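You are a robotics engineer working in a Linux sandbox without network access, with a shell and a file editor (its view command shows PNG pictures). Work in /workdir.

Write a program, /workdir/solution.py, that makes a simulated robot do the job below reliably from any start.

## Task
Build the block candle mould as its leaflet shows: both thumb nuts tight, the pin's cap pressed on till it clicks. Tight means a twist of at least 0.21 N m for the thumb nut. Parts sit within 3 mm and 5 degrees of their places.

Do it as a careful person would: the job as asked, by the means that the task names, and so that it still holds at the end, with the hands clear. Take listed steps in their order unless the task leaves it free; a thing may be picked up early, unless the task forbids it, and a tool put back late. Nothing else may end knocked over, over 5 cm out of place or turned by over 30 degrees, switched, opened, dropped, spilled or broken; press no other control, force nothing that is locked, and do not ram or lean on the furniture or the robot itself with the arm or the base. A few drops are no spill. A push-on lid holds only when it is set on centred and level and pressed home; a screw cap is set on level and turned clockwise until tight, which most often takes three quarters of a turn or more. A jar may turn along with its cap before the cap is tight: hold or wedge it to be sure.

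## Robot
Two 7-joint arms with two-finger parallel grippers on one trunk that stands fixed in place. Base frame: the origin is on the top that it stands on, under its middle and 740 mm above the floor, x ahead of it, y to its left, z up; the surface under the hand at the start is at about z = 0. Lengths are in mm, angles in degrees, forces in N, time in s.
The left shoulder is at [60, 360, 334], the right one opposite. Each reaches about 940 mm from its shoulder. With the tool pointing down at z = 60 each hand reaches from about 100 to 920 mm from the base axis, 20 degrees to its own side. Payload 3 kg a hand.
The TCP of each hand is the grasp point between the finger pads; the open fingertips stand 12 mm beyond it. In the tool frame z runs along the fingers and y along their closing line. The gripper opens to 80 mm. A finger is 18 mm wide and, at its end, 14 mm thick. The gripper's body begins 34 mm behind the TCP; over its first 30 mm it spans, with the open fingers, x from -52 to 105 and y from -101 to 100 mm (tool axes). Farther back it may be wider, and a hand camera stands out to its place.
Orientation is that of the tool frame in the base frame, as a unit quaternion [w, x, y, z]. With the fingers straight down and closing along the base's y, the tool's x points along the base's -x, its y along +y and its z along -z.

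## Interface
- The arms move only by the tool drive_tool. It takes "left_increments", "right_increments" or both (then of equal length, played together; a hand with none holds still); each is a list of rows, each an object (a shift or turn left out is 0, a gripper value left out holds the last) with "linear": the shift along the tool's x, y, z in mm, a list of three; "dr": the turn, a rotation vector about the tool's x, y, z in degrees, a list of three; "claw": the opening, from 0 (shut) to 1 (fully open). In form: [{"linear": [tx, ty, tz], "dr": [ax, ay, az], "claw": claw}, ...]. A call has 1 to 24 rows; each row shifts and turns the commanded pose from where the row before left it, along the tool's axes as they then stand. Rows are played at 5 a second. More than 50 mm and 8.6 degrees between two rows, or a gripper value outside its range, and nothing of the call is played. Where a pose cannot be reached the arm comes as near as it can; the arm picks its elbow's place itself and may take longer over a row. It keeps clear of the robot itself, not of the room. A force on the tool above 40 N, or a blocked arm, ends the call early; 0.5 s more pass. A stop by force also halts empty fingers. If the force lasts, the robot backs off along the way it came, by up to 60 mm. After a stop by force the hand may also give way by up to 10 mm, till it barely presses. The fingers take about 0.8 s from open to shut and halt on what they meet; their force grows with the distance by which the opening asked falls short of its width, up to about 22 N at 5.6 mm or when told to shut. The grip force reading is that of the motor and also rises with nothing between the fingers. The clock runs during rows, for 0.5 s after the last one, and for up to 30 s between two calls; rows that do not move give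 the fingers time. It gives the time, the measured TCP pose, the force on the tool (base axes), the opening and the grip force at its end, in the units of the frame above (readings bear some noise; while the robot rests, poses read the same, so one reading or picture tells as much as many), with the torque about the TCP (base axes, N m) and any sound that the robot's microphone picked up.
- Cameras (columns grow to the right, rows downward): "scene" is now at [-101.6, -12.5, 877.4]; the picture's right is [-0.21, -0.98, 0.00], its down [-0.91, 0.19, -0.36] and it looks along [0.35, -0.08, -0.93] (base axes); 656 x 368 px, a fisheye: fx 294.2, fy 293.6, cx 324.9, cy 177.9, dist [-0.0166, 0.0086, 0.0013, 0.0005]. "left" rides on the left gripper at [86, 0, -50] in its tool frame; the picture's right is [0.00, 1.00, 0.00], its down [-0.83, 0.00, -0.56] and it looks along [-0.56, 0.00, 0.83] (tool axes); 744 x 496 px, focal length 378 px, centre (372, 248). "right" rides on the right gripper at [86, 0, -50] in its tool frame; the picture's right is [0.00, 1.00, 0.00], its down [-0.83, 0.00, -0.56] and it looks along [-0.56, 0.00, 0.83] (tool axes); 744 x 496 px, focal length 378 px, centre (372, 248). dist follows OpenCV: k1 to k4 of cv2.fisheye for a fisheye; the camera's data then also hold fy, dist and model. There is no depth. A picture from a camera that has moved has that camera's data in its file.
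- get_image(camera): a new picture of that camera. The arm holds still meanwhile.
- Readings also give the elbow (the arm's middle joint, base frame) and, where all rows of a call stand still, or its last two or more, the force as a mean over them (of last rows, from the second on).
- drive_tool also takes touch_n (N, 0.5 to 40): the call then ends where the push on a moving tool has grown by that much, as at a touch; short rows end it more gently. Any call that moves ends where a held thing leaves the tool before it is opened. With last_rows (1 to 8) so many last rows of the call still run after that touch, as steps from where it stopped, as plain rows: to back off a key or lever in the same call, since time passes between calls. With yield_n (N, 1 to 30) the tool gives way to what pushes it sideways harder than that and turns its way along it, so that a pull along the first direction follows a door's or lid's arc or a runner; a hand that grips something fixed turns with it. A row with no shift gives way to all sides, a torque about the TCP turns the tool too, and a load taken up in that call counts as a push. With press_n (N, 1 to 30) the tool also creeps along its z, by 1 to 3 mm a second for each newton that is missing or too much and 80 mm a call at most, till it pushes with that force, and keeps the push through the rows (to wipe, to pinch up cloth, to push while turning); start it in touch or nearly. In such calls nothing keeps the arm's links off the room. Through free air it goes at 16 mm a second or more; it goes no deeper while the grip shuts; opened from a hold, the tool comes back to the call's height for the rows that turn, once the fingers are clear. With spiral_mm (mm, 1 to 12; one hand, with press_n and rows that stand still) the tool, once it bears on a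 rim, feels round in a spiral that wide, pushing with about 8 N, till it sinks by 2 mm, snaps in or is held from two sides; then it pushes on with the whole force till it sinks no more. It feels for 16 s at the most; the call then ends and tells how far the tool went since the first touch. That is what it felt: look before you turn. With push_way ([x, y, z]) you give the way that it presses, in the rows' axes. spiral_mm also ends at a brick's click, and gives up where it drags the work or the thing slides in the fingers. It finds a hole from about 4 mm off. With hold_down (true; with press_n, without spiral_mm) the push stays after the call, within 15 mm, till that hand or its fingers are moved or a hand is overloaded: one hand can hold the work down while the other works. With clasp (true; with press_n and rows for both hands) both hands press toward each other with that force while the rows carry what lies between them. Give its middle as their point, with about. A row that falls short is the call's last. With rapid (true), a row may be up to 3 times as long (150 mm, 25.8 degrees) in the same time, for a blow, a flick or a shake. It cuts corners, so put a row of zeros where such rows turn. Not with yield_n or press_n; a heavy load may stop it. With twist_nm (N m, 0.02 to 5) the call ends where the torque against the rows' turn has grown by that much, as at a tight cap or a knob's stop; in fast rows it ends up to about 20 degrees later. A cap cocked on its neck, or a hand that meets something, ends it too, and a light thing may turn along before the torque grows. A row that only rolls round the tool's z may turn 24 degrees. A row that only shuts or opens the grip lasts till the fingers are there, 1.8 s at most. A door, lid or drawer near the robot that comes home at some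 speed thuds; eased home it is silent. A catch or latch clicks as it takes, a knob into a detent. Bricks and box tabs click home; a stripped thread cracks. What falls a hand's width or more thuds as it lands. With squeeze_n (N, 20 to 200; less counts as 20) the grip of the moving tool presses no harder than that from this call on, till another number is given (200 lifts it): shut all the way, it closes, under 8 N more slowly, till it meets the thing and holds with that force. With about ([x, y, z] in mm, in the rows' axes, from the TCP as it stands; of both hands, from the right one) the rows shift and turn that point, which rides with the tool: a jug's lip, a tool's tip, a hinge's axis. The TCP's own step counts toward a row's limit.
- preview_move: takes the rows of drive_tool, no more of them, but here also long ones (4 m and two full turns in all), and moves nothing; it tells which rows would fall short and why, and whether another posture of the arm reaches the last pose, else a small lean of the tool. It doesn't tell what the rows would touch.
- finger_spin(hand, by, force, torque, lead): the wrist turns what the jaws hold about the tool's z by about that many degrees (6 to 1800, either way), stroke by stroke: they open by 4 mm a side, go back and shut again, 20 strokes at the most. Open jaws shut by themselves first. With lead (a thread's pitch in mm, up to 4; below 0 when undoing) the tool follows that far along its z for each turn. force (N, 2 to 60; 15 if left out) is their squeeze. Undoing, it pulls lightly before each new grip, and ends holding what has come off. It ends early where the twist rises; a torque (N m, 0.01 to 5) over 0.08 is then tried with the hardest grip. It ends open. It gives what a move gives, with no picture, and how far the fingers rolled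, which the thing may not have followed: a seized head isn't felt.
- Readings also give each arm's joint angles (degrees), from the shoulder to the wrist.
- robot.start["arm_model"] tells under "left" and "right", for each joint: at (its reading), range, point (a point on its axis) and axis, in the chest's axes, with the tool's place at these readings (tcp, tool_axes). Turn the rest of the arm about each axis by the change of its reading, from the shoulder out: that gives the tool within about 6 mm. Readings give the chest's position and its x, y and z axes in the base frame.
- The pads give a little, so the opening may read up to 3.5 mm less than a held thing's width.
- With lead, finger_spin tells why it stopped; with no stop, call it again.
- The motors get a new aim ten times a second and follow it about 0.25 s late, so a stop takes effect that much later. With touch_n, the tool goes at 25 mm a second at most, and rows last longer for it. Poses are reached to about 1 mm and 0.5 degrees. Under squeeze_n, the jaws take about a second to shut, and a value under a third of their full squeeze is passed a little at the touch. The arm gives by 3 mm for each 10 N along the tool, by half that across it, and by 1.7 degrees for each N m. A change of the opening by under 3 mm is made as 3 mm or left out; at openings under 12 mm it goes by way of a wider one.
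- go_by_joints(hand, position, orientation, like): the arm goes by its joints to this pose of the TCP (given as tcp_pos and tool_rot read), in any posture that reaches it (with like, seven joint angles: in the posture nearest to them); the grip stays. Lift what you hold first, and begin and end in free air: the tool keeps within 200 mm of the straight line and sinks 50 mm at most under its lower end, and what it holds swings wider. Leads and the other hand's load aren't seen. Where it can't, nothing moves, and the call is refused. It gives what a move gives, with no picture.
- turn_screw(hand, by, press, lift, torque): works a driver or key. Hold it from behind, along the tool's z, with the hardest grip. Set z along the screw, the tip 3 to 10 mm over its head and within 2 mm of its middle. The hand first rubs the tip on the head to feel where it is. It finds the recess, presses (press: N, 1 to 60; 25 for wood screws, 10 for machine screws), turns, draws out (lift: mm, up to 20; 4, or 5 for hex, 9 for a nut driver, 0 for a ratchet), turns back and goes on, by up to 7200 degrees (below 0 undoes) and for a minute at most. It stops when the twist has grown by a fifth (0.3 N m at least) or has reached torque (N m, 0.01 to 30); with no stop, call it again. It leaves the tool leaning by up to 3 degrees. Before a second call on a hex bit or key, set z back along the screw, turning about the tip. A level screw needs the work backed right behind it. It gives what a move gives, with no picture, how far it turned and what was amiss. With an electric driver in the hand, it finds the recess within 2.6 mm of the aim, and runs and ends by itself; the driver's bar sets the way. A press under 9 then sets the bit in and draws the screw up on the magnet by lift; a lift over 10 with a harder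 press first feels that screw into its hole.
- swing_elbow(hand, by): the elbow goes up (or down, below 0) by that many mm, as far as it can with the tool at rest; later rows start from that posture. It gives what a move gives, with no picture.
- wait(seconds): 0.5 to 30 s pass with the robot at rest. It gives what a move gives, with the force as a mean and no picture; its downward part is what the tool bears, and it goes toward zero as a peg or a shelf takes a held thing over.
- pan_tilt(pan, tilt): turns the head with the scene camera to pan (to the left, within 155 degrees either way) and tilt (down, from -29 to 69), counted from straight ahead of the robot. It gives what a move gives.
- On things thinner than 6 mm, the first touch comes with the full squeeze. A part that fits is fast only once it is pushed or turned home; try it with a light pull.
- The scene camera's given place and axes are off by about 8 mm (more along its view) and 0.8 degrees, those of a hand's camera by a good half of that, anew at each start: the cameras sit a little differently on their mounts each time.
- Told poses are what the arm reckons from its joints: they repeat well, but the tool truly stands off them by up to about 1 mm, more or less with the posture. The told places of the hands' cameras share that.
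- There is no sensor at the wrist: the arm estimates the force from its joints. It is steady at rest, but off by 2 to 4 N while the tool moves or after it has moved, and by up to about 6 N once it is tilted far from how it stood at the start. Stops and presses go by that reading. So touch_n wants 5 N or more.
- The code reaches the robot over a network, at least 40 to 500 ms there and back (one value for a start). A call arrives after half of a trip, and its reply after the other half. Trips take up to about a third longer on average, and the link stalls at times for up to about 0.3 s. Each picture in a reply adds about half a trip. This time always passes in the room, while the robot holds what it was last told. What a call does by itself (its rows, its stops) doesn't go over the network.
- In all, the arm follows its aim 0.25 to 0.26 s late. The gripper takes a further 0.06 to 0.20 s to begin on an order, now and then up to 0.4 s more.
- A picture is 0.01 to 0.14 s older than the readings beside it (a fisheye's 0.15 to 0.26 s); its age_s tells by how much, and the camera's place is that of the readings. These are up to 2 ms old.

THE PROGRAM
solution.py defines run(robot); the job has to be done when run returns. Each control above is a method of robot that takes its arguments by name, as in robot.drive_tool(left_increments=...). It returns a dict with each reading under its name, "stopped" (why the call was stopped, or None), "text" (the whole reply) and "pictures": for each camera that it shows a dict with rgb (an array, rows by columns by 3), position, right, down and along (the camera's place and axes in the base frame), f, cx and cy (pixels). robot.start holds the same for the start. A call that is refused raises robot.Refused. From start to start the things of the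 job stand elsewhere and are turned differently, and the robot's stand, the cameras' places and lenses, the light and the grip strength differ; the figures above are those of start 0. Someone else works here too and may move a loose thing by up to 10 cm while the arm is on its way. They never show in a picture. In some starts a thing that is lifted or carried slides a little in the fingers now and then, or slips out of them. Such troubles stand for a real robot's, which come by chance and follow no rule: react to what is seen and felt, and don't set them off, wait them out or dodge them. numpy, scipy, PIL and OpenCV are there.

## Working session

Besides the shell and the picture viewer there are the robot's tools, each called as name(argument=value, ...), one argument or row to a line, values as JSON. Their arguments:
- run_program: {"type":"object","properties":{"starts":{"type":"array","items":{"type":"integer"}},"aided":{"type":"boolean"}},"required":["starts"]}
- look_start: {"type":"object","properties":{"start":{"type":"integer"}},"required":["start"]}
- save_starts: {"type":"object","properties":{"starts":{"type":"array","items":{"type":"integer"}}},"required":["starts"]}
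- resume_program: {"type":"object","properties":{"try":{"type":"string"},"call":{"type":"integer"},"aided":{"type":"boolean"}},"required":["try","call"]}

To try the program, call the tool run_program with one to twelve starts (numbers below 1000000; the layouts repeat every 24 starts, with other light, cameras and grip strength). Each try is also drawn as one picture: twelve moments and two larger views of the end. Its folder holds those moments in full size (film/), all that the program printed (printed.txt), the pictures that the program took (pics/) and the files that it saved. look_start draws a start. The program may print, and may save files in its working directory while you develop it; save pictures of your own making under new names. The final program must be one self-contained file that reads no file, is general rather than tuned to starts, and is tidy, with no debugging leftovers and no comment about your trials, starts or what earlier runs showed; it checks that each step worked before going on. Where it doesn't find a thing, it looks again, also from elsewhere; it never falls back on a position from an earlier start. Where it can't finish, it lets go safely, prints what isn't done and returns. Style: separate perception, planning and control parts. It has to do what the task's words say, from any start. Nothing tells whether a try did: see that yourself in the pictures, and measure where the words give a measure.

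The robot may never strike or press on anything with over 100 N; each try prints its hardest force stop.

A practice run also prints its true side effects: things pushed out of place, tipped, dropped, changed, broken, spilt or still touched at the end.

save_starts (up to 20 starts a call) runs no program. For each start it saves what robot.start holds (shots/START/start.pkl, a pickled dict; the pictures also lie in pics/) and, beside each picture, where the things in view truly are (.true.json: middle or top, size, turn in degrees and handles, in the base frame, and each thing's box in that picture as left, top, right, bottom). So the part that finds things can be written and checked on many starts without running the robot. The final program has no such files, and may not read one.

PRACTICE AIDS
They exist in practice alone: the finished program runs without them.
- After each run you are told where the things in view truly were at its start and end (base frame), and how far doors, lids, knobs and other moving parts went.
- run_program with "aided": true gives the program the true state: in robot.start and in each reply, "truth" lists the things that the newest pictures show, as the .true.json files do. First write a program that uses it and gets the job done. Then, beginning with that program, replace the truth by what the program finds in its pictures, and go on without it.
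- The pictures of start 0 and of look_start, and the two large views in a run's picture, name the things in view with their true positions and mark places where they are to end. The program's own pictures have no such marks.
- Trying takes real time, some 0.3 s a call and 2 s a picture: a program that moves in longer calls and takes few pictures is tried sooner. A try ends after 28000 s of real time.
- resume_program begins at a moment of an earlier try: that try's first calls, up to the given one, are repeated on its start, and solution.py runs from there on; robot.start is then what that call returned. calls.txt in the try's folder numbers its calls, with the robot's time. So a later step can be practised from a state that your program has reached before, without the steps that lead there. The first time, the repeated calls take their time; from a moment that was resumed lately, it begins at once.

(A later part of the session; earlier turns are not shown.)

```bash
cd /workdir && cat src/50_planner.py
```

```text
class Clutter:
    """Points on the skins of the things that an arm has to keep clear of."""

    def __init__(self, things, *others):
        self.points = np.concatenate([[(0, 0, -999)], *others,
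                                      *(carry(thing.pose, thing.kind.shape.skin) for thing in things)])
        self.tree = cKDTree(self.points[::3])

    def distance(self, points):
        return np.minimum(self.tree.query(points, distance_upper_bound=150)[0], 150)

    def near(self, pose, reach):
        """The points within a level reach of a pose."""
        return self.points[np.linalg.norm(self.points[:, :2] - pose[:2, 3], axis=1) < reach]


class Scene:
    """What the program knows of the things on the table. A part in a hand is not among them."""

    def __init__(self):
        self.things, self.table = [], None
        self.rests = []  # the seats on which the frame and the bar were laid out
        self.strangers = np.zeros((0, 3))  # points on things that are no part of the job

    def all_of(self, kind):
        return [thing for thing in self.things if thing.kind is kind]

    @property
    def placed(self):
        """The things whose places are known."""
        return [thing for thing in self.things if not thing.astray and not (thing.on and thing.on.astray)]

    def blockers(self, *without):
        return [(thing.pose, thing.kind.shape.solids) for thing in self.placed if thing not in without]

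    def clutter(self, without=None, filled=()):
        """The clutter without one thing, as it will be once some more seats are filled."""
        coming = [Thing(seat.kind, seat.pose) for seat in filled]
        things = [thing for thing in self.things if thing is not without]
        return Clutter(things + coming, self.strangers, ArmModel.PEDESTALS)

    def ground(self, thing):
        """Lays a fallen thing flat and on its ground, where the pictures show it a hair off that."""
        shape, flat = thing.kind.shape, flattened(thing.pose, thing.middle)
        is_flat = thing.kind.period and np.abs(carry(flat - thing.pose, shape.corners)).max() < 4
        pose, supports = (flat, self.blockers(thing, *self.all_of(LEAFLET))) if is_flat else (thing.pose, ())
        rise = Ground(thing.middle, supports).resting(shape, pose, np.zeros((1, 3)))[0, 2]
        if (-3 if is_flat else -1.5) < rise < 4:
            thing.put(shift(z=rise) @ pose)

    def vacant(self, kind, seats=None):
        """Those of some seats, or else of the rack's slots, that are for a kind and have none like it in them."""
        seats = rack_slots(*self.all_of(RACK)) if seats is None else seats
        return [seat for seat in seats if seat.kind is kind and not self.is_taken(kind, seat.pose)]

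    def is_taken(self, kind, pose):
        """Whether a known thing of a kind's shape is about where one at some pose would be."""
        middle = Thing(kind, pose).middle
        return any(np.linalg.norm((thing.middle - middle) * [1, 1, 0.6]) < 14
                   for thing in self.placed if thing.kind.shape is kind.shape)


@dataclass(eq=False)
class Route:
    """A way between a gate high over the table and a pose for work, from which it rises straight up."""
    side: str
    gate: np.ndarray
    above: np.ndarray
    lifted: np.ndarray
    work: np.ndarray
    stroke: list  # the poses that the hand has to go through from the pose for work
    posture: np.ndarray  # at the gate
    cost: float


@dataclass(eq=False)
class Move:
    """How one arm takes a part to a seat."""
    thing: Thing
    hold: Hold
    fetch: Route
    seat: Seat
    twin: np.ndarray
    drop: float
    bring: Route
    cost: float


GATE_HEIGHT = 330.0
ROOM = box((-400, 680), (-1000, 540), (-400, 1400))  # the arms stay within this
PARKED = {'left': np.array([0, -54, 0, 132, 0, 102, 0.0]), 'right': np.array([-18, -42, -28, 126, -20, 95, -12.0])}
ARM_COSTS = {'right': 0.0, 'left': 2.0}
STROKE = 60.0  # how far a nut is turned in one grip
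# How a route may bow on its way up: a climb with a step and a tilt toward a heading, which is 0 away from the
# shoulder, and then the height of its gate.
BOWS = [(40, *bow, GATE_HEIGHT) for bow in ((0, 0, 0), (45, 0, 0), (0, 15, 0), (90, 0, 0), (-45, 0, 0),
                                            (40, 15, 70), (40, 15, -70), (-90, 0, 0), (0, -15, 0))]
BOWS += [(130, 100, 0, 0, GATE_HEIGHT), (170, 116, -36, -11, 190), (125, 160, -35, 0, 190)]
WIDE_BOWS = [(climb, step, tilt, heading, height) for height, heading, (climb, step), tilt in itertools.product(
    (GATE_HEIGHT, 190), sorted(range(-150, 181, 30), key=abs), ((25, 70), (130, 60), (40, 130), (110, 130)), (0, -25))]


def gap_to_solids(points, pose, solids):
    """The least distance from some points to each of some boxes at a pose, up to 10 mm."""
    local = pose[:3, :3].T @ points.T - (pose[:3, 3] @ pose[:3, :3])[:, None]
    low, high = solids[:, 0].min(axis=0) - 10, solids[:, 1].max(axis=0) + 10
    near = ((local > low[:, None]) & (local < high[:, None])).all(axis=0)
    return box_distance(local.T[near], solids).min(axis=0, initial=10) if near.any() else np.full(len(solids), 10.0)


def hand_is_clear(points, poses, opening):
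    solids, berths = hand_solids(opening), ArmModel.BERTHS
    points = np.r_[points, berths[np.abs(berths[:, 1] - poses[0][1, 3]) < 300]]
    needed = np.where(np.arange(len(solids)) < 6, 0.8, 4.0)
    for pose in poses:
        lowest = pose[2, 3] + (solids * pose[2, :3]).min(axis=1).sum(axis=1)
        if (lowest < needed).any() or (
                gap_to_solids(points[points[:, 2] > lowest.min() - 5], pose, solids) < needed).any():
            return False
    return True


def opening_for(hold, taking):
    return min(80.0, max(hold.width + (16 if taking else 8), 13))


def holds_as_it_lies(thing, clutter):
    """More holds for a part that has fallen: from above, with the fingertips as low as its ground allows."""
    kind, near = thing.kind, clutter.near(thing.pose, 400)
    found = [Hold(shift(z=kind.height) @ turn(x=180) @ hold.pose, hold.width, hold.cost, True)
             for hold in kind.holds if hold.rough and tilt_of(thing.pose) > 170]
    seeds = [hold for hold in kind.holds if hold.pose[2, 2] < -0.999]
    for flip, seed, share, pitch in itertools.product(kind.flips, seeds, (0.55, 0.75, 1), (0, 20, -12, -24, 35, 46)):
        height = share * kind.height if share < 1 else min(seed.pose[2, 3], kind.height - 3)
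        pose = thing.pose @ flip @ shift(z=height - seed.pose[2, 3]) @ seed.pose
        across = pose[:3, 1].copy()
        down = unit(across[2] * across - UP)
        pose[:3, :3] = np.c_[np.cross(across, down), across, down]
        for sink in (15, 8, 4, 2.5, 1.2, 0.4) if abs(across[2]) < 0.72 else ():
            work = pose @ shift(z=min(sink - tip_depth(pitch), 0)) @ turn(y=pitch)
            if hand_is_clear(near, [work], opening_for(seed, True)):
                cost = seed.cost + 6 * abs(across[2]) + 2 * share - 1
                found += [Hold(inverse(thing.pose) @ work, seed.width, cost + 5 * rough, rough)
                          for rough in (False, True)]
                break
    return found


def holds_for(thing, clutter):
    return thing.kind.holds + (holds_as_it_lies(thing, clutter) if thing.fallen else [])


def presses_on(thing):
    """Ways to set the shut fingertips on a part as it lies, on its middle or toward its corners."""
    skin, found, spots = carry(thing.pose, thing.kind.shape.skin), [], [thing.middle]
    for spot in thing.middle + 0.6 * (carry(thing.pose, thing.kind.shape.corners) - thing.middle):
        if all(np.linalg.norm((spot - other)[:2]) > 20 for other in spots):
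            spots.append(spot)
    for rank, spot in enumerate(spots):
        top = shift(*spot[:2], skin[np.linalg.norm((skin - spot)[:, :2], axis=1) < 17, 2].max(initial=0))
        found += [Hold(inverse(thing.pose) @ top @ hold.pose, 0, hold.cost + 2 * bool(rank))
                  for hold in DRAGS if hand_is_clear(skin, [top @ hold.pose], 0)]
    return found


def on_table(kind, pose):
    """A part's pose, moved till the part rests on the table with its middle over the origin."""
    return shift(*-carry(pose, [0, 0, kind.height / 2])[:2], -carry(pose, kind.shape.skin)[:, 2].min()) @ pose


def tipped(kind, hold, tilt):
    """How a hand can set a part on the table so near to a tilt that it falls that way: one pose, or none."""
    leeway, drop = (14, 0.5) if tilt else (32, 5)
    poses = [FINGERS_DOWN @ turn(y=pitch) @ inverse(hold.pose) for pitch in range(-40, 71, 2)]
    for pose in sorted(poses, key=lambda pose: abs(tilt_of(pose) - tilt)):
        if abs(tilt_of(pose) - tilt) > leeway:
            break
        for low in (shift(z=height) @ on_table(kind, pose) for height in (0, drop)):
            if hand_is_clear(np.zeros((0, 3)), [low @ hold.pose], opening_for(hold, False)):
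                return [low]
    return []


def stroke_poses(axis, start, angle=STROKE):
    """The poses of a tool that turns a nut clockwise about an upright axis."""
    pivot = shift(*axis[:3, 3])
    return [pivot @ turn(z=-turned) @ inverse(pivot) @ start
            for turned in np.linspace(0, angle, int(abs(angle) / 7.6) + 2)]


def along(step):
    """The motion of a tool that goes through a step, as a function of its first pose."""
    return lambda start: between(start, shift(*step) @ start, 10)


class Planner:
    """Chooses the arm, the hold and the arm's postures for each move of a part."""

    def __init__(self, scene, models):
        self.scene, self.models = scene, models
        self.refused = []  # the routes that the robot said it can't follow
        self.other_arm = {side: models[other].balls(PARKED[other]) for side, other in itertools.permutations(models)}

    def gaps(self, side, postures, clutter):
        """For each posture, the arm's gaps to its own body, to the other arm and to the room's things."""
        model = self.models[side]
        balls = model.balls(postures)
        room, links = -box_distance(balls, [ROOM])[..., 0], (model.LINK_OF >= 3) & (model.LINK_OF <= 6)
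        clear = np.minimum(balls[:, links, 2] - 12, clutter.distance(balls[:, links]) - 7)
        room[:, links] = np.minimum(room[:, links], clear)
        return np.c_[model.own_gap(balls), model.gap_to_arm(balls, self.other_arm[side]),
                     (room - model.RADII)[:, model.LINK_OF >= 3].min(axis=1)]

    def strain(self, side, postures, clutter):
        """How awkward each posture is; infinite where the arm is at a limit or too near anything."""
        model, strain = self.models[side], np.full(len(postures), np.inf)
        usable = np.nan_to_num(model.slack(postures).min(axis=1)) >= 1.5
        if usable.any():
            postures = postures[usable]
            agility = np.linalg.svd(model.jacobians(postures)[1], compute_uv=False)[:, -1]
            gaps = self.gaps(side, postures, clutter) - [0, 3, 0]
            margins = np.c_[model.slack(postures) / 15, (agility - 15) / 50, (gaps + 2) / [42, 45, 27]]
            costs = 4 * (np.clip(1 - margins, 0, 1) ** 2).sum(axis=1) + np.clip(6 - gaps, 0, 8).sum(axis=1) / 2
            costs += np.abs(postures[:, [2, 4]]).sum(axis=1) / 300
            strain[usable] = np.where(margins.min(axis=1) > 0, costs, np.inf)
        return strain

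    def stances(self, side, pose, clutter):
        """The usable postures for a pose, easiest first, and their strains."""
        postures = self.models[side].postures(pose)
        strain = self.strain(side, postures, clutter)
        order = np.argsort(strain)[:np.isfinite(strain).sum()]
        return postures[order], strain[order]

    def trace(self, side, starts, poses, clutter, load=None):
        """Follows poses from several postures. Gives the last postures and the cost of each way."""
        model = self.models[side]
        chain = model.follow(starts, poses)
        worst = self.strain(side, chain.reshape(-1, 7), clutter).reshape(-1, len(starts)).max(axis=0)
        costs = np.maximum(0.3 * worst, worst - 3) + 2.5 * (np.nan_to_num(model.slack(chain)).min(axis=(0, 2)) < 8)
        usable = np.isfinite(costs)
        if load is not None and usable.any():
            gaps = model.load_gap(chain[::-2, usable].reshape(-1, 7), load).reshape(-1, usable.sum())
            costs[usable] += np.maximum(10 - gaps.min(axis=0), 0) / 2
        return chain[-1], costs

    def sweep_is_clear(self, side, start, end, clutter, load):
        """Whether the arm and its load stay in free air while the joints turn evenly."""
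        model = self.models[side]
        postures = np.linspace(start, end, int(np.abs(end - start).max() / 4) + 2)
        hand, tools = model.LINK_OF == 7, model.frames(postures)[-1]
        gaps = [*self.gaps(side, postures, clutter).T,
                (clutter.distance(model.balls(postures)[:, hand]) - model.RADII[hand]).min(axis=1),
                tools[:, 2, 3] - GATE_HEIGHT + 60]
        if load is not None:
            gaps += [clutter.distance([carry(tool, load) for tool in tools]).min(axis=1),
                     model.load_gap(postures, load)]
        return all(gap.min() >= min(12, gap[0], gap[-1]) - 1 for gap in gaps)

    def way(self, side, start, end, load=None):
        """Postures that lead from one posture in free air to another. The load is a held part's points."""
        clutter = self.scene.clutter()
        if self.sweep_is_clear(side, start, end, clutter, load):
            return [end]
        chance = np.random.default_rng(0)
        for spread in (20, 35, 55):
            vias = start + chance.uniform(0.2, 0.8, (1500, 1)) * (end - start) + chance.normal(0, spread, (1500, 7))
            tools = self.models[side].frames(vias)[-1]
            vias = vias[(tools[:, 2, 3] > GATE_HEIGHT) & (tools[:, 2, 2] < -0.4)]
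            vias = vias[self.strain(side, vias, clutter) < 5]
            vias = sorted(vias, key=lambda via: np.linalg.norm(via - start) + np.linalg.norm(via - end))[:30]
            firsts = [via for via in vias if self.sweep_is_clear(side, start, via, clutter, load)]
            lasts = [via for via in vias if self.sweep_is_clear(side, via, end, clutter, load)]
            for first, last in sorted(itertools.product(firsts, lasts), key=lambda pair: pair[0] is not pair[1]):
                if self.sweep_is_clear(side, first, last, clutter, load):
                    return [first, end] if first is last else [first, last, end]
        return None

    def route(self, side, kind, hold, work, rise, opening, clutter, limit=np.inf, stroke=()):
        """The easiest route by which a hand gets to a part and away again, with it or without, or None."""
        model, near = self.models[side], clutter.near(work, 300)
        if not hand_is_clear(near, [work, *stroke], opening):
            return None
        starts, strain = self.stances(side, work, clutter)
        lifted = between(work, shift(z=rise) @ work, 12)
        if not len(starts) or strain[0] > limit or not hand_is_clear(near, lifted, opening):
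            return None
        some = np.unique((np.linspace(0, 1, 26) ** 1.5 * (len(starts) - 1)).astype(int))
        strain = strain[some] + (2 * self.trace(side, starts[some], stroke, clutter)[1] if stroke else 0)
        starts = model.follow(starts[some], lifted[::-2][::-1])[-1]
        usable = np.isfinite(strain + self.strain(side, starts, clutter))
        starts, strain, best = starts[usable], strain[usable], None
        with_part = np.r_[near, carry(work @ inverse(hold.pose), kind.shape.skin)]
        outward = bearing(model.shoulder, work[:3, 3])
        load = None if kind is BASE else carry(inverse(hold.pose), kind.shape.sketch)

        def load_gap(pose):
            return gap_to_solids(near, pose @ inverse(hold.pose), kind.shape.solids).min()

        least_gap = min(3, load_gap(lifted[-1]) - 1)
        for climb, step, tilt, heading, height in BOWS + WIDE_BOWS * hold.rough if usable.any() else ():
            pivot = upright(*lifted[-1][:3, 3], outward + heading)
            above = pivot @ shift(step, 0, climb) @ turn(y=tilt) @ inverse(pivot) @ lifted[-1]
            gate = shift(z=max(height - above[2, 3], 1)) @ above
            way = between(lifted[-1], above, 15) + between(above, gate, 30)
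            if hand_is_clear(with_part, way, opening) and all(load_gap(pose) > least_gap for pose in way):
                ends, costs = self.trace(side, starts, way, clutter, load)
                costs += strain + abs(step) / 150 + abs(tilt) / 25 + 2 * (height < GATE_HEIGHT)
                costs += self.doubt(side, work, ends)
                if costs.min() < (np.inf if best is None else best.cost):
                    best = Route(side, gate, above, lifted[-1], work, stroke, ends[costs.argmin()], costs.min())
                if costs.min() < strain.min() + 1:
                    break
        return best

    def doubt(self, side, work, postures):
        """What it costs more to try a route like some that were refused."""
        costs = np.zeros(len(postures))
        for route in self.refused:
            if route.side == side and apart(route.work, work) < 20 and tilt_of(inverse(route.work) @ work) < 10:
                same = (np.abs(postures - route.posture).max(axis=1) < 20) & is_near(route.work, work, 3, 3)
                costs += np.where(same, np.inf, 1.2)
        return costs

    def direct(self, thing, seats, grip=None, filled=(), routes=None):
        """The easiest move of a part to one of the seats in one hold, or None.

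        With a grip, the part is in that hand already. The move is made once some more seats are filled.
        Routes that were planned before in the same scene can be handed in.
        """
        clutter, kind, best = self.scene.clutter(thing, filled), thing.kind, None
        routes = {} if routes is None else routes

        def route(side, hold, work, rise, opening, limit, sweep=None):
            key = side, rise, opening, *work.round(2).ravel()
            if key not in routes:
                stroke = () if sweep is None else along(sweep)(work)
                routes[key] = self.route(side, kind, hold, work, rise, opening, clutter, limit, stroke)
            return routes[key]

        options = [(grip.side, grip.hold)] if grip else itertools.product(ARM_COSTS, holds_for(thing, clutter))
        for side, hold in sorted(options, key=lambda option: ARM_COSTS[option[0]] + option[1].cost):
            spent = ARM_COSTS[side] + hold.cost
            limit = np.inf if best is None else best.cost - spent - 0.8
            if limit < 0:
                break
            ends, fetch = list(self.ends(seats, hold, clutter)), None
            if ends and not grip:
                rise = 6 if hold.rough else 36 if thing.on and kind is BAR else 25
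                fetch = route(side, hold, thing.pose @ hold.pose, rise, opening_for(hold, True), 2 * limit)
                if fetch is None:
                    continue
                spent += 0.5 * fetch.cost
            for seat, twin, drop, work in ends:
                bring = route(side, hold, work, seat.depth - drop + 16, opening_for(hold, False), limit, seat.sweep)
                cost = np.inf if bring is None else spent + bring.cost + drop / 25
                cost += 0 if seat.tilt is None else abs(tilt_of(twin) - seat.tilt) / 5
                if cost < (np.inf if best is None else best.cost):
                    best = Move(thing, hold, fetch, seat, twin, drop, bring, cost)
        return best

    @staticmethod
    def ends(seats, hold, clutter):
        """The ways in which the hand has room to set a part on a seat: with the least drop for each twin."""
        twins = None
        for seat in seats:
            near = clutter.near(seat.pose, 300)
            if twins is None:
                twins = seat.kind.twins if seat.tilt is None else tipped(seat.kind, hold, seat.tilt)
            for twin in () if hold.rough and seat.on else twins:
                for drop in seat.drops:
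                    work = shift(z=drop) @ seat.pose @ twin @ hold.pose
                    if hand_is_clear(near, [work], opening_for(hold, False)):
                        yield seat, twin, drop, work
                        break

    def free_spots(self, thing, filled=()):
        """Where a part can be set down: in the rack or on its rest, or on bare table where the arms have most room."""
        slots = self.scene.vacant(thing.kind) + self.scene.vacant(thing.kind, self.scene.rests)
        return slots + (self.bare_spots(thing, filled) if thing.fallen or not slots else [])

    def bare_spots(self, thing, filled=()):
        """Seats on the table, where a long part that has fallen lies, and any other part stands."""
        kind, clutter, lies = thing.kind, self.scene.clutter(thing, filled), thing.fallen and thing.kind in RACKED
        rest = on_table(kind, turn(x=lies * (94 if kind is PIN else 90)))
        radius = np.linalg.norm(carry(rest, kind.shape.corners)[:, :2], axis=1).max()
        spots = lattice(20, 180, 500, 0) + [320, -200, 0]
        spots = spots[(self.scene.table.room(spots) > radius + 8) & (clutter.distance(spots) > radius + 15)]
        yaws = np.arange(0, 360 / len(kind.flips) if lies else kind.period or 1, 45)
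        return [Seat(kind, upright(*spot, yaw) @ rest, 0) for spot in self.roomiest(spots, clutter) for yaw in yaws]

    def roomiest(self, spots, clutter):
        """Those few of some spots on the table, well apart, where the arms have most room, best first."""
        reach, chosen = np.linalg.norm(spots[:, :2] - self.models['right'].shoulder[:2], axis=1), []
        merit = (clutter.distance(spots + [0, 0, 90]) + np.minimum(clutter.distance(spots), 70)
                 - np.maximum(np.abs(reach - 440) - 130, 0))
        for spot in spots[np.argsort(-merit)]:
            if len(chosen) < 8 and all(np.linalg.norm(spot - other) > 60 for other in chosen):
                chosen.append(spot)
        return chosen

    def relay(self, thing, seats, grip=None, filled=()):
        """A move that sets a part down where a direct move can take it to one of the seats, or None."""
        best, found, routes = None, dict(vars(thing)), {}
        for spot in self.free_spots(thing, filled):
            thing.put(spot.pose)
            second = self.direct(thing, seats, None, filled)
            vars(thing).update(found)
            first = second and self.direct(thing, [spot], grip, (), routes)
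            if first:
                first.cost += second.cost + 3
                if best is None or first.cost < best.cost:
                    best = first
                if second.cost < 6:
                    break
        return best

    def tip_over(self, thing, grip=None):
        """A move that turns a fallen part from its head onto its side, or from there upright, or None."""
        spots = {tuple(spot.pose[:3, 3]) for spot in self.bare_spots(thing)}
        seats = [Seat(thing.kind, upright(*spot, yaw), 0, tilt=90 * (tilt_of(thing.pose) > 120))
                 for spot in spots for yaw in range(0, 360, 45)]
        return self.direct(thing, seats, grip)

    def can_take(self, thing, clutter):
        return any(self.route(side, thing.kind, hold, thing.pose @ hold.pose, 6, opening_for(hold, True), clutter)
                   for side, hold in itertools.product(ARM_COSTS, holds_for(thing, clutter)))

    def move(self, things, seats, grip=None):
        """The next move toward having one of some parts on one of some seats, or None."""
        for thing in things:
            if thing.fallen:
                self.scene.ground(thing)
        things = [thing for thing in things if grip or thing.on or self.can_take(thing, self.scene.clutter(thing))]
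        moves = [self.direct(thing, seats, grip) for thing in things]
        if not any(move and move.cost < 12 for move in moves):
            moves += [self.tip_over(thing, grip) if thing.overturned else self.relay(thing, seats, grip)
                      for thing in things]
        return min(filter(None, moves), key=lambda move: move.cost, default=None)

    def access(self, part, place, choices, motion=lambda work: ()):
        """The easiest of some holds for work on a part that stays on its ground and the route to it, or None.

        The motion gives the poses that the hand has to go through from its pose for work.
        """
        clutter, best, least = self.scene.clutter(part), None, np.inf
        for side, hold in itertools.product(ARM_COSTS, choices):
            spent, work = ARM_COSTS[side] + hold.cost, place @ hold.pose
            if not hold.rough and spent < least:
                route = self.route(side, part.kind, hold, work, 30, opening_for(hold, False), clutter,
                                   least - spent, motion(work))
                if route and spent + route.cost < least:
                    best, least = (hold, route), spent + route.cost
        return best

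    def steps_out(self, thing, clutter):
        """For each direction, the level steps through which a part can slide to bare table."""
        kind, start = thing.kind, thing.middle * [1, 1, 0]
        near, skin = clutter.near(thing.pose, 400), carry(thing.pose, kind.shape.skin)
        least_gap = min(gap_to_solids(near, thing.pose, kind.shape.solids).min(), 6) - 1.5
        for way in np.c_[ring(1, 24), np.zeros(24)]:
            ahead, steps = start + way * (((skin - start) @ way).max() + 10), []
            for step in np.outer(np.arange(10, 181, 10), way):
                if gap_to_solids(near, shift(*step) @ thing.pose, kind.shape.solids).min() < least_gap:
                    break
                if step @ way >= 30 and self.scene.table.room(ahead + step) > 0:
                    steps.append(step)
            yield np.reshape(steps, (-1, 3))

    def drag(self, thing):
        """A level step that takes a part out into the open and the access for sliding it so, or None."""
        clutter, start = self.scene.clutter(thing), thing.middle * [1, 1, 0]
        spots = self.roomiest(start + np.concatenate(list(self.steps_out(thing, clutter))), clutter)
        choices = sorted(presses_on(thing), key=lambda hold: hold.cost)
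        for sure, step in itertools.product((True, False), [spot - start for spot in spots]):
            if self.can_take(thing.moved(step), clutter) is sure:
                access = self.access(thing, thing.pose, choices, along(step))
                if access:
                    return step, access
        return None

    def rake(self, thing, bar):
        """A move that brings the bar's end behind a part, to push it out into the open from there, or None."""
        clutter, start, seats = self.scene.clutter(thing), thing.middle * [1, 1, 0], []
        skin = carry(thing.pose, thing.kind.shape.skin) - start
        for steps, end, tilt in itertools.product(self.steps_out(thing, clutter), (-1, 1), (0, 25)):
            for step in steps[np.linalg.norm(steps, axis=1) < 125][::-1]:
                tip = upright(*start[:2], 3, bearing((0, 0), step) - 90) @ shift(-10 * end, min(skin @ unit(step)) - 14)
                pose = tip @ turn(y=-tilt * end) @ shift(90 * end)
                if all(gap_to_solids(clutter.near(swept, 120), swept, BAR.shape.solids).min() > 3
                       for swept in [pose, *along(step)(pose)]):
                    seats.append(Seat(BAR, pose, 0, sweep=step))
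                    break
        seats = [seat for seat in seats if self.scene.table.room(start + 1.2 * seat.sweep) > 15]
        return self.direct(bar, [seat for seat in seats if self.can_take(thing.moved(seat.sweep), clutter)])

    def elbow_room(self, base, enough=280):
        """Places a little farther out for a base that is not far enough from the shoulders, best first."""
        columns = np.array([ArmModel.MAST[0, :2], *(model.shoulder[:2] for model in self.models.values())])
        clutter, skin, found = self.scene.clutter(base), carry(base.pose, BASE.shape.skin), []

        def distances(step):
            return np.linalg.norm(base.pose[:2, 3] + step[:2] - columns, axis=1)

        now = distances(np.zeros(2))[1:].min()
        for step in lattice(7, 42, 42, 0) if now < enough else ():
            gap = clutter.distance(skin[::3] + np.outer(np.linspace(0.25, 1, 4), step)[:, None]).min(axis=1)
            gain = min(distances(step)[1:].min(), enough + 50) - now
            if gain > 15 and gap[-1] > 12 and gap.min() > 8 and np.linalg.norm(step) < 45:
                merit = gain + min(distances(step)[0], 280) + min(gap[-1], 40) / 3 - np.linalg.norm(step) / 4
                found.append((merit, step))
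        return [base.pose[:3, 3] * [1, 1, 0] + step for _, step in sorted(found, key=lambda pair: -pair[0])][:24:3]
```

```bash
cd /workdir && cat src/60_control.py src/40_arm_model.py
```

```text
# ================================================================================================
# Control
# ================================================================================================

class Link:
    """The connection to the robot. It keeps the latest readings and counts the clicks that were heard."""

    def __init__(self, robot):
        self.robot, self.readings, self.clicks = robot, robot.start, 0

    def call(self, name, **arguments):
        try:
            reply = getattr(self.robot, name)(**arguments)
        except self.robot.Refused as refusal:
            raise Refusal(f'{name} was refused: {refusal}') from None
        if 'clock' in reply:
            self.readings = reply
        sounds = ' '.join(line for line in reply['text'].splitlines() if line.startswith('heard'))
        self.clicks += 'snap' in sounds or 'click' in sounds
        return reply


def camera_pose(picture):
    pose = shift(*picture['position'])
    pose[:3, :3] = Rotation.from_matrix(np.c_[picture['right'], picture['down'], picture['along']]).as_matrix()
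    return pose


def tool_pose(readings, side):
    pose = shift(*readings[f'{side}_tcp_pos'])
    pose[:3, :3] = Rotation.from_quat(np.roll(readings[f'{side}_tool_rot'], -1)).as_matrix()
    return pose


def rows_through(poses):
    """The rows that take the tool from the first pose through the others."""
    steps = [as_step(inverse(start) @ end) for start, end in zip(poses, poses[1:])]
    return [{'linear': step[:3].tolist(), 'dr': step[3:].tolist()} for step in steps]


def claw(opening):
    return {'claw': float(np.clip(opening / 80, 0, 1))}


class Arm:
    """One arm with its gripper and its camera."""

    def __init__(self, link, side, model, told_mount):
        self.link, self.side, self.model = link, side, model
        self.told_mount, self.mount, self.zeros, self.calibrated = told_mount, told_mount, np.zeros(7), False
        self.grip = None

    def reading(self, name):
        return np.array(self.link.readings[f'{self.side}_{name}'], float)

    @property
    def posture(self):
        return self.reading('joint angles')

    @property
    def tool(self):
        """The tool's pose as told, corrected for the errors of the joints' zeros."""
        return tool_pose(self.link.readings, self.side) @ self.model.strays(self.posture, self.zeros)[0]

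    @property
    def opening(self):
        return float(self.reading('gripper_width'))

    def look(self):
        """A new picture. The tool's turn is taken from the camera's axes, which are told more finely."""
        if self.has_lost_part:
            raise Trouble(f'the fingers of the {self.side} hand have closed to {self.opening:.0f} mm')
        picture = self.link.call('get_image', camera=self.side)['pictures'][self.side]
        tool = camera_pose(picture) @ inverse(self.told_mount)
        tool[:3, 3] = self.reading('tcp_pos')
        tool = tool @ self.model.strays(self.posture, self.zeros)[0]
        view = View(picture, tool, self.mount, self.opening, self.posture)
        return view if self.grip is None else self.grip.watch(view)

    def correct(self, views):
        """Applies the calibration to pictures that were taken before it."""
        for view in views:
            view.mount = self.model.strays(view.posture, self.zeros)[0] @ self.mount

    @property
    def has_lost_part(self):
        return self.grip is not None and abs(self.opening - self.grip.opening) > min(3, self.grip.opening / 2)

    @property
    def load(self):
        """Points on the part in the hand, in the tool's frame, or None."""
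        return self.grip and carry(self.grip.pose, self.grip.thing.kind.shape.skin[::5])

    def play(self, rows, **options):
        return self.link.call('drive_tool', **{f'{self.side}_increments': rows}, **options)

    def drive(self, poses, **options):
        """Moves the tool through poses, one to a row. Gives why it was stopped, or None."""
        rows = rows_through([self.tool, *poses])
        for first in range(0, len(rows), 24):
            stopped = self.play(rows[first:first + 24], **options)['stopped']
            if stopped:
                return stopped
        return None

    def can_reach(self, poses):
        rows = rows_through([self.tool, *poses])
        return 'fall short' not in self.link.call('preview_move', **{f'{self.side}_increments': rows})['text']

    def glide(self, goal, pace=12.0, **options):
        """Moves the tool in a straight line through free air and lets it come to rest."""
        for _ in range(2):
            stopped = self.drive([*between(self.tool, goal, pace, 5), goal], **options)
            if stopped and not ('touch_n' in options and is_near(self.tool, goal, 3.5, 2)):
                raise (Trouble if self.has_lost_part else Bump)(f'the {self.side} hand was stopped: {stopped}')
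            if stopped or is_near(self.tool, goal, 2, 1.5):
                return
        if not is_near(self.tool, goal, 4, 2.5):
            raise Shortfall(f'the {self.side} hand fell short of its aim')

    def approach(self, pose, points, within=0.35):
        """Comes down onto a pose, anew till some points of the tool's frame are plumb over their aims.

        The joints stick on short steps, so each correction is made on a way up and down again.
        """
        for _ in range(6):
            miss = np.linalg.norm((carry(self.tool, points) - carry(pose, points))[:, :2], axis=1).max()
            if miss <= within:
                break
            aim = self.tool @ nudge((1 if miss > 1 else 0.7) * as_step(inverse(self.tool) @ pose))
            self.drive([shift(z=height) @ aim for height in (3, 6, 4, 2, 0)])

    def lower(self, depth, pace=2.0, **options):
        """Moves the aim straight down, or up for a depth below 0. Gives why it was stopped, or None."""
        return self.drive(between(self.tool, shift(z=-depth) @ self.tool, pace), **options)

    def sink(self, height, pace=2.0, **options):
        """Moves straight down to a height and eases off if it is held up. Gives how far above that it is."""
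        stopped = self.lower(self.tool[2, 3] - height, pace, **options)
        short = self.tool[2, 3] - height
        if short > 1.5 and not stopped:
            self.lower(1 - short)
        return short

    def feel(self, reach, force):
        """Presses down and feels round in a spiral for a hole."""
        self.play([{}] * 2, press_n=force, spiral_mm=reach, push_way=(-self.tool[2, :3]).tolist())

    def press(self, height, force):
        """Presses down in short steps, no lower than a height, till something clicks, and eases off."""
        clicks, idle, aim = self.link.clicks, self.reading('wrist_force')[2], self.tool[2, 3]
        while self.link.clicks == clicks and self.reading('wrist_force')[2] - idle < force and aim > height - 25:
            aim -= 1.2
            if self.lower(1.2):
                return
            if self.tool[2, 3] < height:
                break
        self.lower(min(aim - self.tool[2, 3], 0), 4)

    def haul(self, step):
        """Drags what the hand holds along a level step, till the fingers ride up on it. Gives how far it went."""
        start, aim, grip, idle = self.tool, self.tool[:3, 3], self.opening, self.reading('wrist_force')
        for _ in range(16):
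            gone, force = (self.tool - start)[:3, 3], self.reading('wrist_force') - idle
            left = (step - gone) * [1, 1, 0]
            if left @ unit(step) < 3 or self.opening < grip - 3 or np.linalg.norm(force) > 27 or gone[2] > 2.5:
                break
            move = 4 * unit(left) + UP * np.clip(force[2] / 5, 0, 1)
            if self.drive(between(self.tool, shift(*move) @ self.tool, 2)):
                aim = self.tool[:3, 3]
                break
            aim = aim + move
        self.drive([shift(*self.tool[:3, 3] - aim) @ self.tool])
        return (self.tool - start)[:3, 3] * [1, 1, 0]

    def drag(self, step):
        """Bears lightly on what lies under the fingertips and slides it through a level step. Gives how far."""
        self.sink(self.tool[2, 3] - 12, touch_n=6)
        start = self.tool
        self.drive(between(start, shift(*step) @ start, 4), press_n=8, push_way=(-start[2, :3]).tolist())
        return (self.tool - start)[:3, 3] * [1, 1, 0]

    def swing(self, posture):
        pose = self.model.frames(posture)[-1][0]
        quaternion = np.roll(Rotation.from_matrix(pose[:3, :3]).as_quat(), 1)
        reply = self.link.call('go_by_joints', hand=self.side, position=pose[:3, 3].tolist(),
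                               orientation=quaternion.tolist(), like=posture.tolist())
        if reply['stopped']:
            raise Trouble(f'the {self.side} arm was stopped: {reply["stopped"]}')

    def open(self, opening):
        self.play([claw(opening), {}])

    def shut(self):
        self.open(0)


class Wrench:
    """Turns a nut with the hardest grip, stroke by stroke, from the pose that the hand has."""

    def __init__(self, arm, axis, opening):
        self.arm, self.axis, self.start, self.opening = arm, axis, arm.tool, opening
        self.push = 0.0  # the force on the hand at the end of the last turn

    def stroke(self, angle=STROKE, **options):
        """Grips, turns clockwise, lets go and turns back. Gives whether a twist ended the turn."""
        arm, poses = self.arm, stroke_poses(self.axis, self.start, angle)
        poses = [shift(z=-down) @ pose for down, pose in zip(np.linspace(0, 0.7, len(poses)), poses)]
        if not is_near(arm.tool, self.start, 1.8, 2):
            arm.glide(self.start)
        stopped = arm.play([claw(0), *rows_through(poses)], **options)['stopped']
        width, self.push = arm.opening, np.linalg.norm(arm.reading('wrist_force'))
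        log('  stroke', options, stopped, width, round(self.push), round(yaw_of(self.start @ inverse(arm.tool))))
        if stopped:
            poses = [*stroke_poses(self.axis, self.start, yaw_of(self.start @ inverse(arm.tool)))[:-1], arm.tool]
        arm.play([claw(self.opening), *rows_through(poses[::-1])])
        if self.push > 22 or abs(width - 26.5) > 3:
            raise Trouble(f'the grip on a nut was {width:.0f} mm wide and pushed with {self.push:.0f} N')
        return bool(stopped)

    def tighten(self, gap, twist):
        """Runs the nut down through a gap and draws it on till the fingers slip. Gives whether it took the twist."""
        for _ in range(int((min(gap, THREAD) - 1.2) / LEAD * 360 / STROKE)):
            self.stroke()
        felt = []
        while len(felt) < 24 and sum(felt[-4:]) < 3:
            felt.append(self.stroke(twist_nm=twist))
        for _ in range(3):
            self.stroke(0.6 * STROKE)
            if self.push > 10:  # the fingers roll off the nut, and would drag the mould along
                break
        return sum(felt[-4:]) >= 3

    def undo(self):
        """Turns a nut that has caught its thread back, till a light pull lifts it off. It stays in the grip."""
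        arm, poses = self.arm, stroke_poses(self.axis, self.start, -STROKE / 2)
        for _ in range(12):
            arm.play([claw(0), *rows_through(poses)])
            if not arm.lower(-10, 1, touch_n=7):
                return arm.glide(shift(z=10) @ self.start)
            arm.open(self.opening)
            arm.glide(self.start)
        raise Trouble('a nut does not come off its stud')


class Pilot:
    """Takes the arms through free air and along routes. One arm works while the other is parked."""

    def __init__(self, arms, planner):
        self.arms, self.planner, self.working, self.route = arms, planner, arms['right'], None

    def begin(self):
        for arm in self.arms.values():
            arm.glide(shift(-60, 0, max(400 - arm.tool[2, 3], 0)) @ arm.tool, pace=30)
        self.arms['left'].swing(PARKED['left'])

    def park(self):
        self.travel(self.working, PARKED[self.working.side])

    def travel(self, arm, posture):
        if self.working is not arm:
            self.park()
            self.working = arm
        start = arm.posture
        way = self.planner.way(arm.side, start, posture, arm.load)
        if way is None:
            raise Refusal(f'there is no free way for the {arm.side} arm')
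        for end in way:
            for stage in np.linspace(start, end, int(np.abs(end - start)[:6].max() / 70) + 2)[1:]:
                self.swing(arm, start, stage)
                start = stage

    def swing(self, arm, start, end, splits=2):
        """A swing by the joints. One that the robot refuses is made in halves."""
        try:
            arm.swing(end)
        except Refusal:
            if not splits:
                raise
            self.swing(arm, start, (start + end) / 2, splits - 1)
            self.swing(arm, (start + end) / 2, end, splits - 1)

    def enter(self, route):
        """Goes to a route's gate and has the robot check the way down from there and up again."""
        arm, way = self.arms[route.side], [route.above, route.lifted, route.work, *route.stroke[::-4][::-1]]
        try:
            self.travel(arm, route.posture)
            arm.play([{}])
            if not arm.can_reach([*way, *way[-2::-1], route.gate]):
                raise Refusal(f'the {arm.side} arm would fall short on its way down')
        except Refusal:
            self.planner.refused.append(route)
            raise
        self.route = route

    def leave(self, until='gate'):
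        """Goes straight up and then back along the route that was entered, if any."""
        arm, route = self.working, self.route
        if route is not None:
            stages = [(shift(z=route.lifted[2, 3] - arm.tool[2, 3]) @ arm.tool, 6), (route.above, 12)]
            for goal, pace in stages + [(route.gate, 20)] * (until == 'gate'):
                if goal is route.gate or arm.tool[2, 3] < goal[2, 3] - 3:
                    with contextlib.suppress(Shortfall):
                        arm.glide(goal, pace)
            if until == 'gate':
                self.route = None


# ================================================================================================
# Planning
# ================================================================================================

class ArmModel:
    """Kinematics and rough bulk of one arm. A posture is a row of seven joint readings."""

    # Per joint: the twist and the side step from the joint before, then the step along the axis.
    LINKS = np.array([turn(x=twist) @ shift(aside, 0, along) for twist, aside, along in (
        (0, 0, 0), (-90, 0, 0), (90, 0, 316), (90, 82.5, 0), (-90, -82.5, 384), (90, 0, 0), (90, 88, 207))])
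    ZERO = np.array([0, 0, 0, 0, 0, 180, 180.0])
    # Balls (x, y, z, radius) around the pedestal and each link, with the berth that the robot gives itself.
    # The last link is the tool.
    BALLS = (
        ((7, 11, -294, 72), (-76, -5, -287, 85), (5, 4, -227, 87)),
        ((1, -2, -161, 63), (-6, -25, -119, 65), (-11, -30, -25, 60), (0, -68, 0, 64)),
        ((-2, -21, 82, 63), (-4, -41, 47, 68), (1, -102, 23, 63), (3, -160, -2, 61)),
        ((0, 0, -95, 60), (42, 35, -42, 64), (83, 55, 0, 62)),
        ((0, 0, 55, 58), (-40, 35, 30, 58), (-83, 95, 0, 58)),
        ((0, 0, -230, 56), (0, 45, -180, 44), (0, 75, -125, 36), (0, 85, -65, 38), (0, 75, 0, 52)),
        ((-8, 2, 6, 42), (31, 20, 11, 43), (85, 30, 2, 54), (88, -8, 3, 53), (75, 52, -2, 52)),
        ((-12, 4, -142, 43), (18, 5, -145, 46), (-12, 73, -112, 33), (93, 3, -67, 26), (57, -3, -89, 17),
         (-31, -1, -49, 32), (-21, 2, -83, 40), (2, -72, -98, 39), (14, 91, -83, 18),
         *((0, y, -52, 31) for y in (-82, 82)), *((0, y, z, 28) for y in (-41, 0, 41) for z in (-54, -89)),
         (0, -49, 9, 18), (0, 49, 9, 18)),
    )
    LINK_OF = np.concatenate([[k] * len(balls) for k, balls in enumerate(BALLS)])
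    RADII = np.array([ball[3] for balls in BALLS for ball in balls], float)
    MAST = np.array([(-29, -10, 26, 53), (16, 11, 32, 30), (16, -11, 32, 30), (1, 0, 76, 28), (-24, -9, 84, 35),
                     *((-17 - 0.17 * z, 0, 130 + z, 22) for z in range(0, 480, 30)),
                     *((-95, 0, z, 34) for z in range(610, 800, 45)), (-130, 0, 880, 97)], float)
    # Points on the pedestals, and on the berths round them that the robot keeps its hands out of.
    PEDESTALS = np.concatenate([points for y in (-360, 360) for points in (
        box_skin(box((-90, 78), (y - 95, y + 95), (0, 16)), 8),
        *(level_spots(ring(73 - z / 9, 80, 60, y), z) for z in range(0, 140, 8)))])
    BERTHS = np.concatenate([level_spots(ring(np.interp(z, (100, 120), (97, 75)), 100, 66, y), z)
                             for y in (-354, 354) for z in range(30, 180, 6)])

    def __init__(self, told, chest):
        self.shoulder = np.array(told['point'][0]) + chest
        self.limits = np.array(told['range'], float)
        side = np.sign(told['axis'][0][2])
        self.sense = np.array([side, 1, side, -1, side, -1, side])
        self.centres = [np.c_[np.array(balls)[:, :3], np.ones(len(balls))].T for balls in self.BALLS]
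        for centres, across in zip(self.centres, (1, 1, 2, 1, 2, 1, 2, 1)):  # the left arm mirrors the right one
            centres[across] *= side

    @classmethod
    def _link(cls, k, angles):
        spin = np.zeros(np.shape(angles) + (4, 4))
        spin[..., 0, 0] = spin[..., 1, 1] = np.cos(angles)
        spin[..., 1, 0] = np.sin(angles)
        spin[..., 0, 1] = -spin[..., 1, 0]
        spin[..., 2, 2] = spin[..., 3, 3] = 1
        return cls.LINKS[k] @ spin

    def frames(self, postures):
        """The frames of the pedestal and the seven links, for rows of postures."""
        links = self._link(slice(7), np.radians(np.atleast_2d(postures) * self.sense + self.ZERO))
        frames = np.empty((8, len(links), 4, 4))
        frames[0] = shift(*self.shoulder)
        for k in range(7):
            frames[k + 1] = frames[k] @ links[:, k]
        return frames

    def strays(self, postures, zeros):
        """How the tool stands off its told poses if the joints truly stand some degrees off their readings."""
        return np.linalg.inv(self.frames(postures)[-1]) @ self.frames(np.add(postures, zeros))[-1]

    def balls(self, postures):
        placed = [(frame @ centres)[:, :3] for frame, centres in zip(self.frames(postures), self.centres)]
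        return np.concatenate(placed, axis=2).transpose(0, 2, 1)

    def postures(self, pose, spacing=2.5):
        """The postures within the joint limits that reach a pose, for a sweep of the last joint."""
        last = np.radians(np.arange(*self.limits[6], spacing) * self.sense[6] + self.ZERO[6])
        wrist = pose @ inverse(self._link(6, last))
        seen = (inverse(wrist) @ np.r_[self.shoulder, 1])[:, :3]
        upper, lower = np.hypot(316, 82.5), np.hypot(384, 82.5)
        with np.errstate(invalid='ignore', divide='ignore'):
            bend = np.arccos(((seen ** 2).sum(1) - upper ** 2 - lower ** 2) / (2 * upper * lower))
            elbow = -bend - np.arctan2(82.5, 316) - np.arctan2(82.5, 384)
            along = inverse(self._link(3, np.nan_to_num(elbow)) @ self._link(4, 0.0)) @ [0, 0, -316, 1]
            roll = np.arcsin(seen[:, 2] / along[:, 0])
        found = []
        for fifth in (roll, np.pi - roll):
            sixth = (np.arctan2(along[:, 2], along[:, 0] * np.cos(fifth))
                     - np.arctan2(seen[:, 1], seen[:, 0]))
            forearm = self._link(3, elbow) @ self._link(4, fifth) @ self._link(5, sixth)
            ball = wrist[:, :3, :3] @ forearm[:, :3, :3].transpose(0, 2, 1)
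            for sign in (1, -1):
                found.append(np.c_[np.arctan2(sign * ball[:, 1, 2], sign * ball[:, 0, 2]),
                                   sign * np.arccos(np.clip(ball[:, 2, 2], -1, 1)),
                                   np.arctan2(sign * ball[:, 2, 1], -sign * ball[:, 2, 0]),
                                   elbow, fifth, sixth, last])
        middle = self.limits.mean(axis=1)
        found = (np.degrees(np.concatenate(found)) - self.ZERO) * self.sense
        found = (found - middle + 180) % 360 - 180 + middle
        return found[self.slack(found).min(axis=1) >= 0]

    def jacobians(self, postures):
        """The tool's poses, and how they move with each joint: mm per radian, and radians times 200."""
        frames = self.frames(postures)[1:]
        axes, levers = frames[..., :3, 2].T * self.sense, (frames[-1, :, :3, 3] - frames[..., :3, 3]).T
        moves = axes[[1, 2, 0]] * levers[[2, 0, 1]] - axes[[2, 0, 1]] * levers[[1, 2, 0]]
        return frames[-1], np.concatenate([moves, 200 * axes]).transpose(1, 0, 2)

    def follow(self, postures, poses):
        """The postures that lead through close poses with the least motion; not a number where none does."""
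        chain = []
        for pose in poses:
            for _ in range(2):
                now, jacobians = self.jacobians(np.where(np.isnan(postures), 0, postures))
                spin = pose[:3, :3] @ now[:, :3, :3].transpose(0, 2, 1)
                spin = (spin - spin.transpose(0, 2, 1))[:, [2, 0, 1], [1, 2, 0]]
                error = np.hstack([pose[:3, 3] - now[:, :3, 3], 100 * spin])
                across = jacobians.transpose(0, 2, 1)
                change = across @ np.linalg.solve(jacobians @ across + np.eye(6), error[..., None])
                postures = postures + np.degrees(change[..., 0])
            postures = np.where(np.abs(error).max(axis=1, keepdims=True) < 5, postures, np.nan)
            chain.append(postures)
        return np.array(chain)

    def slack(self, postures):
        """How far each joint is from its nearer limit."""
        return np.minimum(postures - self.limits[:, 0], self.limits[:, 1] - postures)

    @staticmethod
    def _gap(centres, radii, others, other_radii):
        squares = (centres ** 2).sum(axis=2)[:, :, None] + (others ** 2).sum(axis=2)[:, None]
        spans = np.sqrt(np.abs(squares - 2 * centres @ others.transpose(0, 2, 1)))
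        return (spans - (radii[:, None] + other_radii)).reshape(len(spans), -1).min(axis=1)

    def own_gap(self, balls):
        """The least gap between the far links and the arm's own near links or the mast."""
        far, near = np.arange(len(self.RADII)) >= np.argmax(self.LINK_OF == 5) + 2, self.LINK_OF <= 2
        moving = self.LINK_OF >= 3
        return np.minimum(self._gap(balls[:, far], self.RADII[far], balls[:, near], self.RADII[near]),
                          self._gap(balls[:, moving], self.RADII[moving], self.MAST[None, :, :3], self.MAST[:, 3]))

    def load_gap(self, postures, load):
        """The least gap between balls round some points of the tool's frame and the arm's near links or the mast."""
        tools, near = self.frames(postures)[-1], self.LINK_OF <= 3
        points, sizes = load @ tools[:, :3, :3].transpose(0, 2, 1) + tools[:, None, :3, 3], np.full(len(load), 22)
        return np.minimum(self._gap(points, sizes, self.balls(postures)[:, near], self.RADII[near]),
                          self._gap(points, sizes, self.MAST[None, :, :3], self.MAST[:, 3]))

    def gap_to_arm(self, balls, other):
        return self._gap(balls, self.RADII, other, self.RADII)
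```

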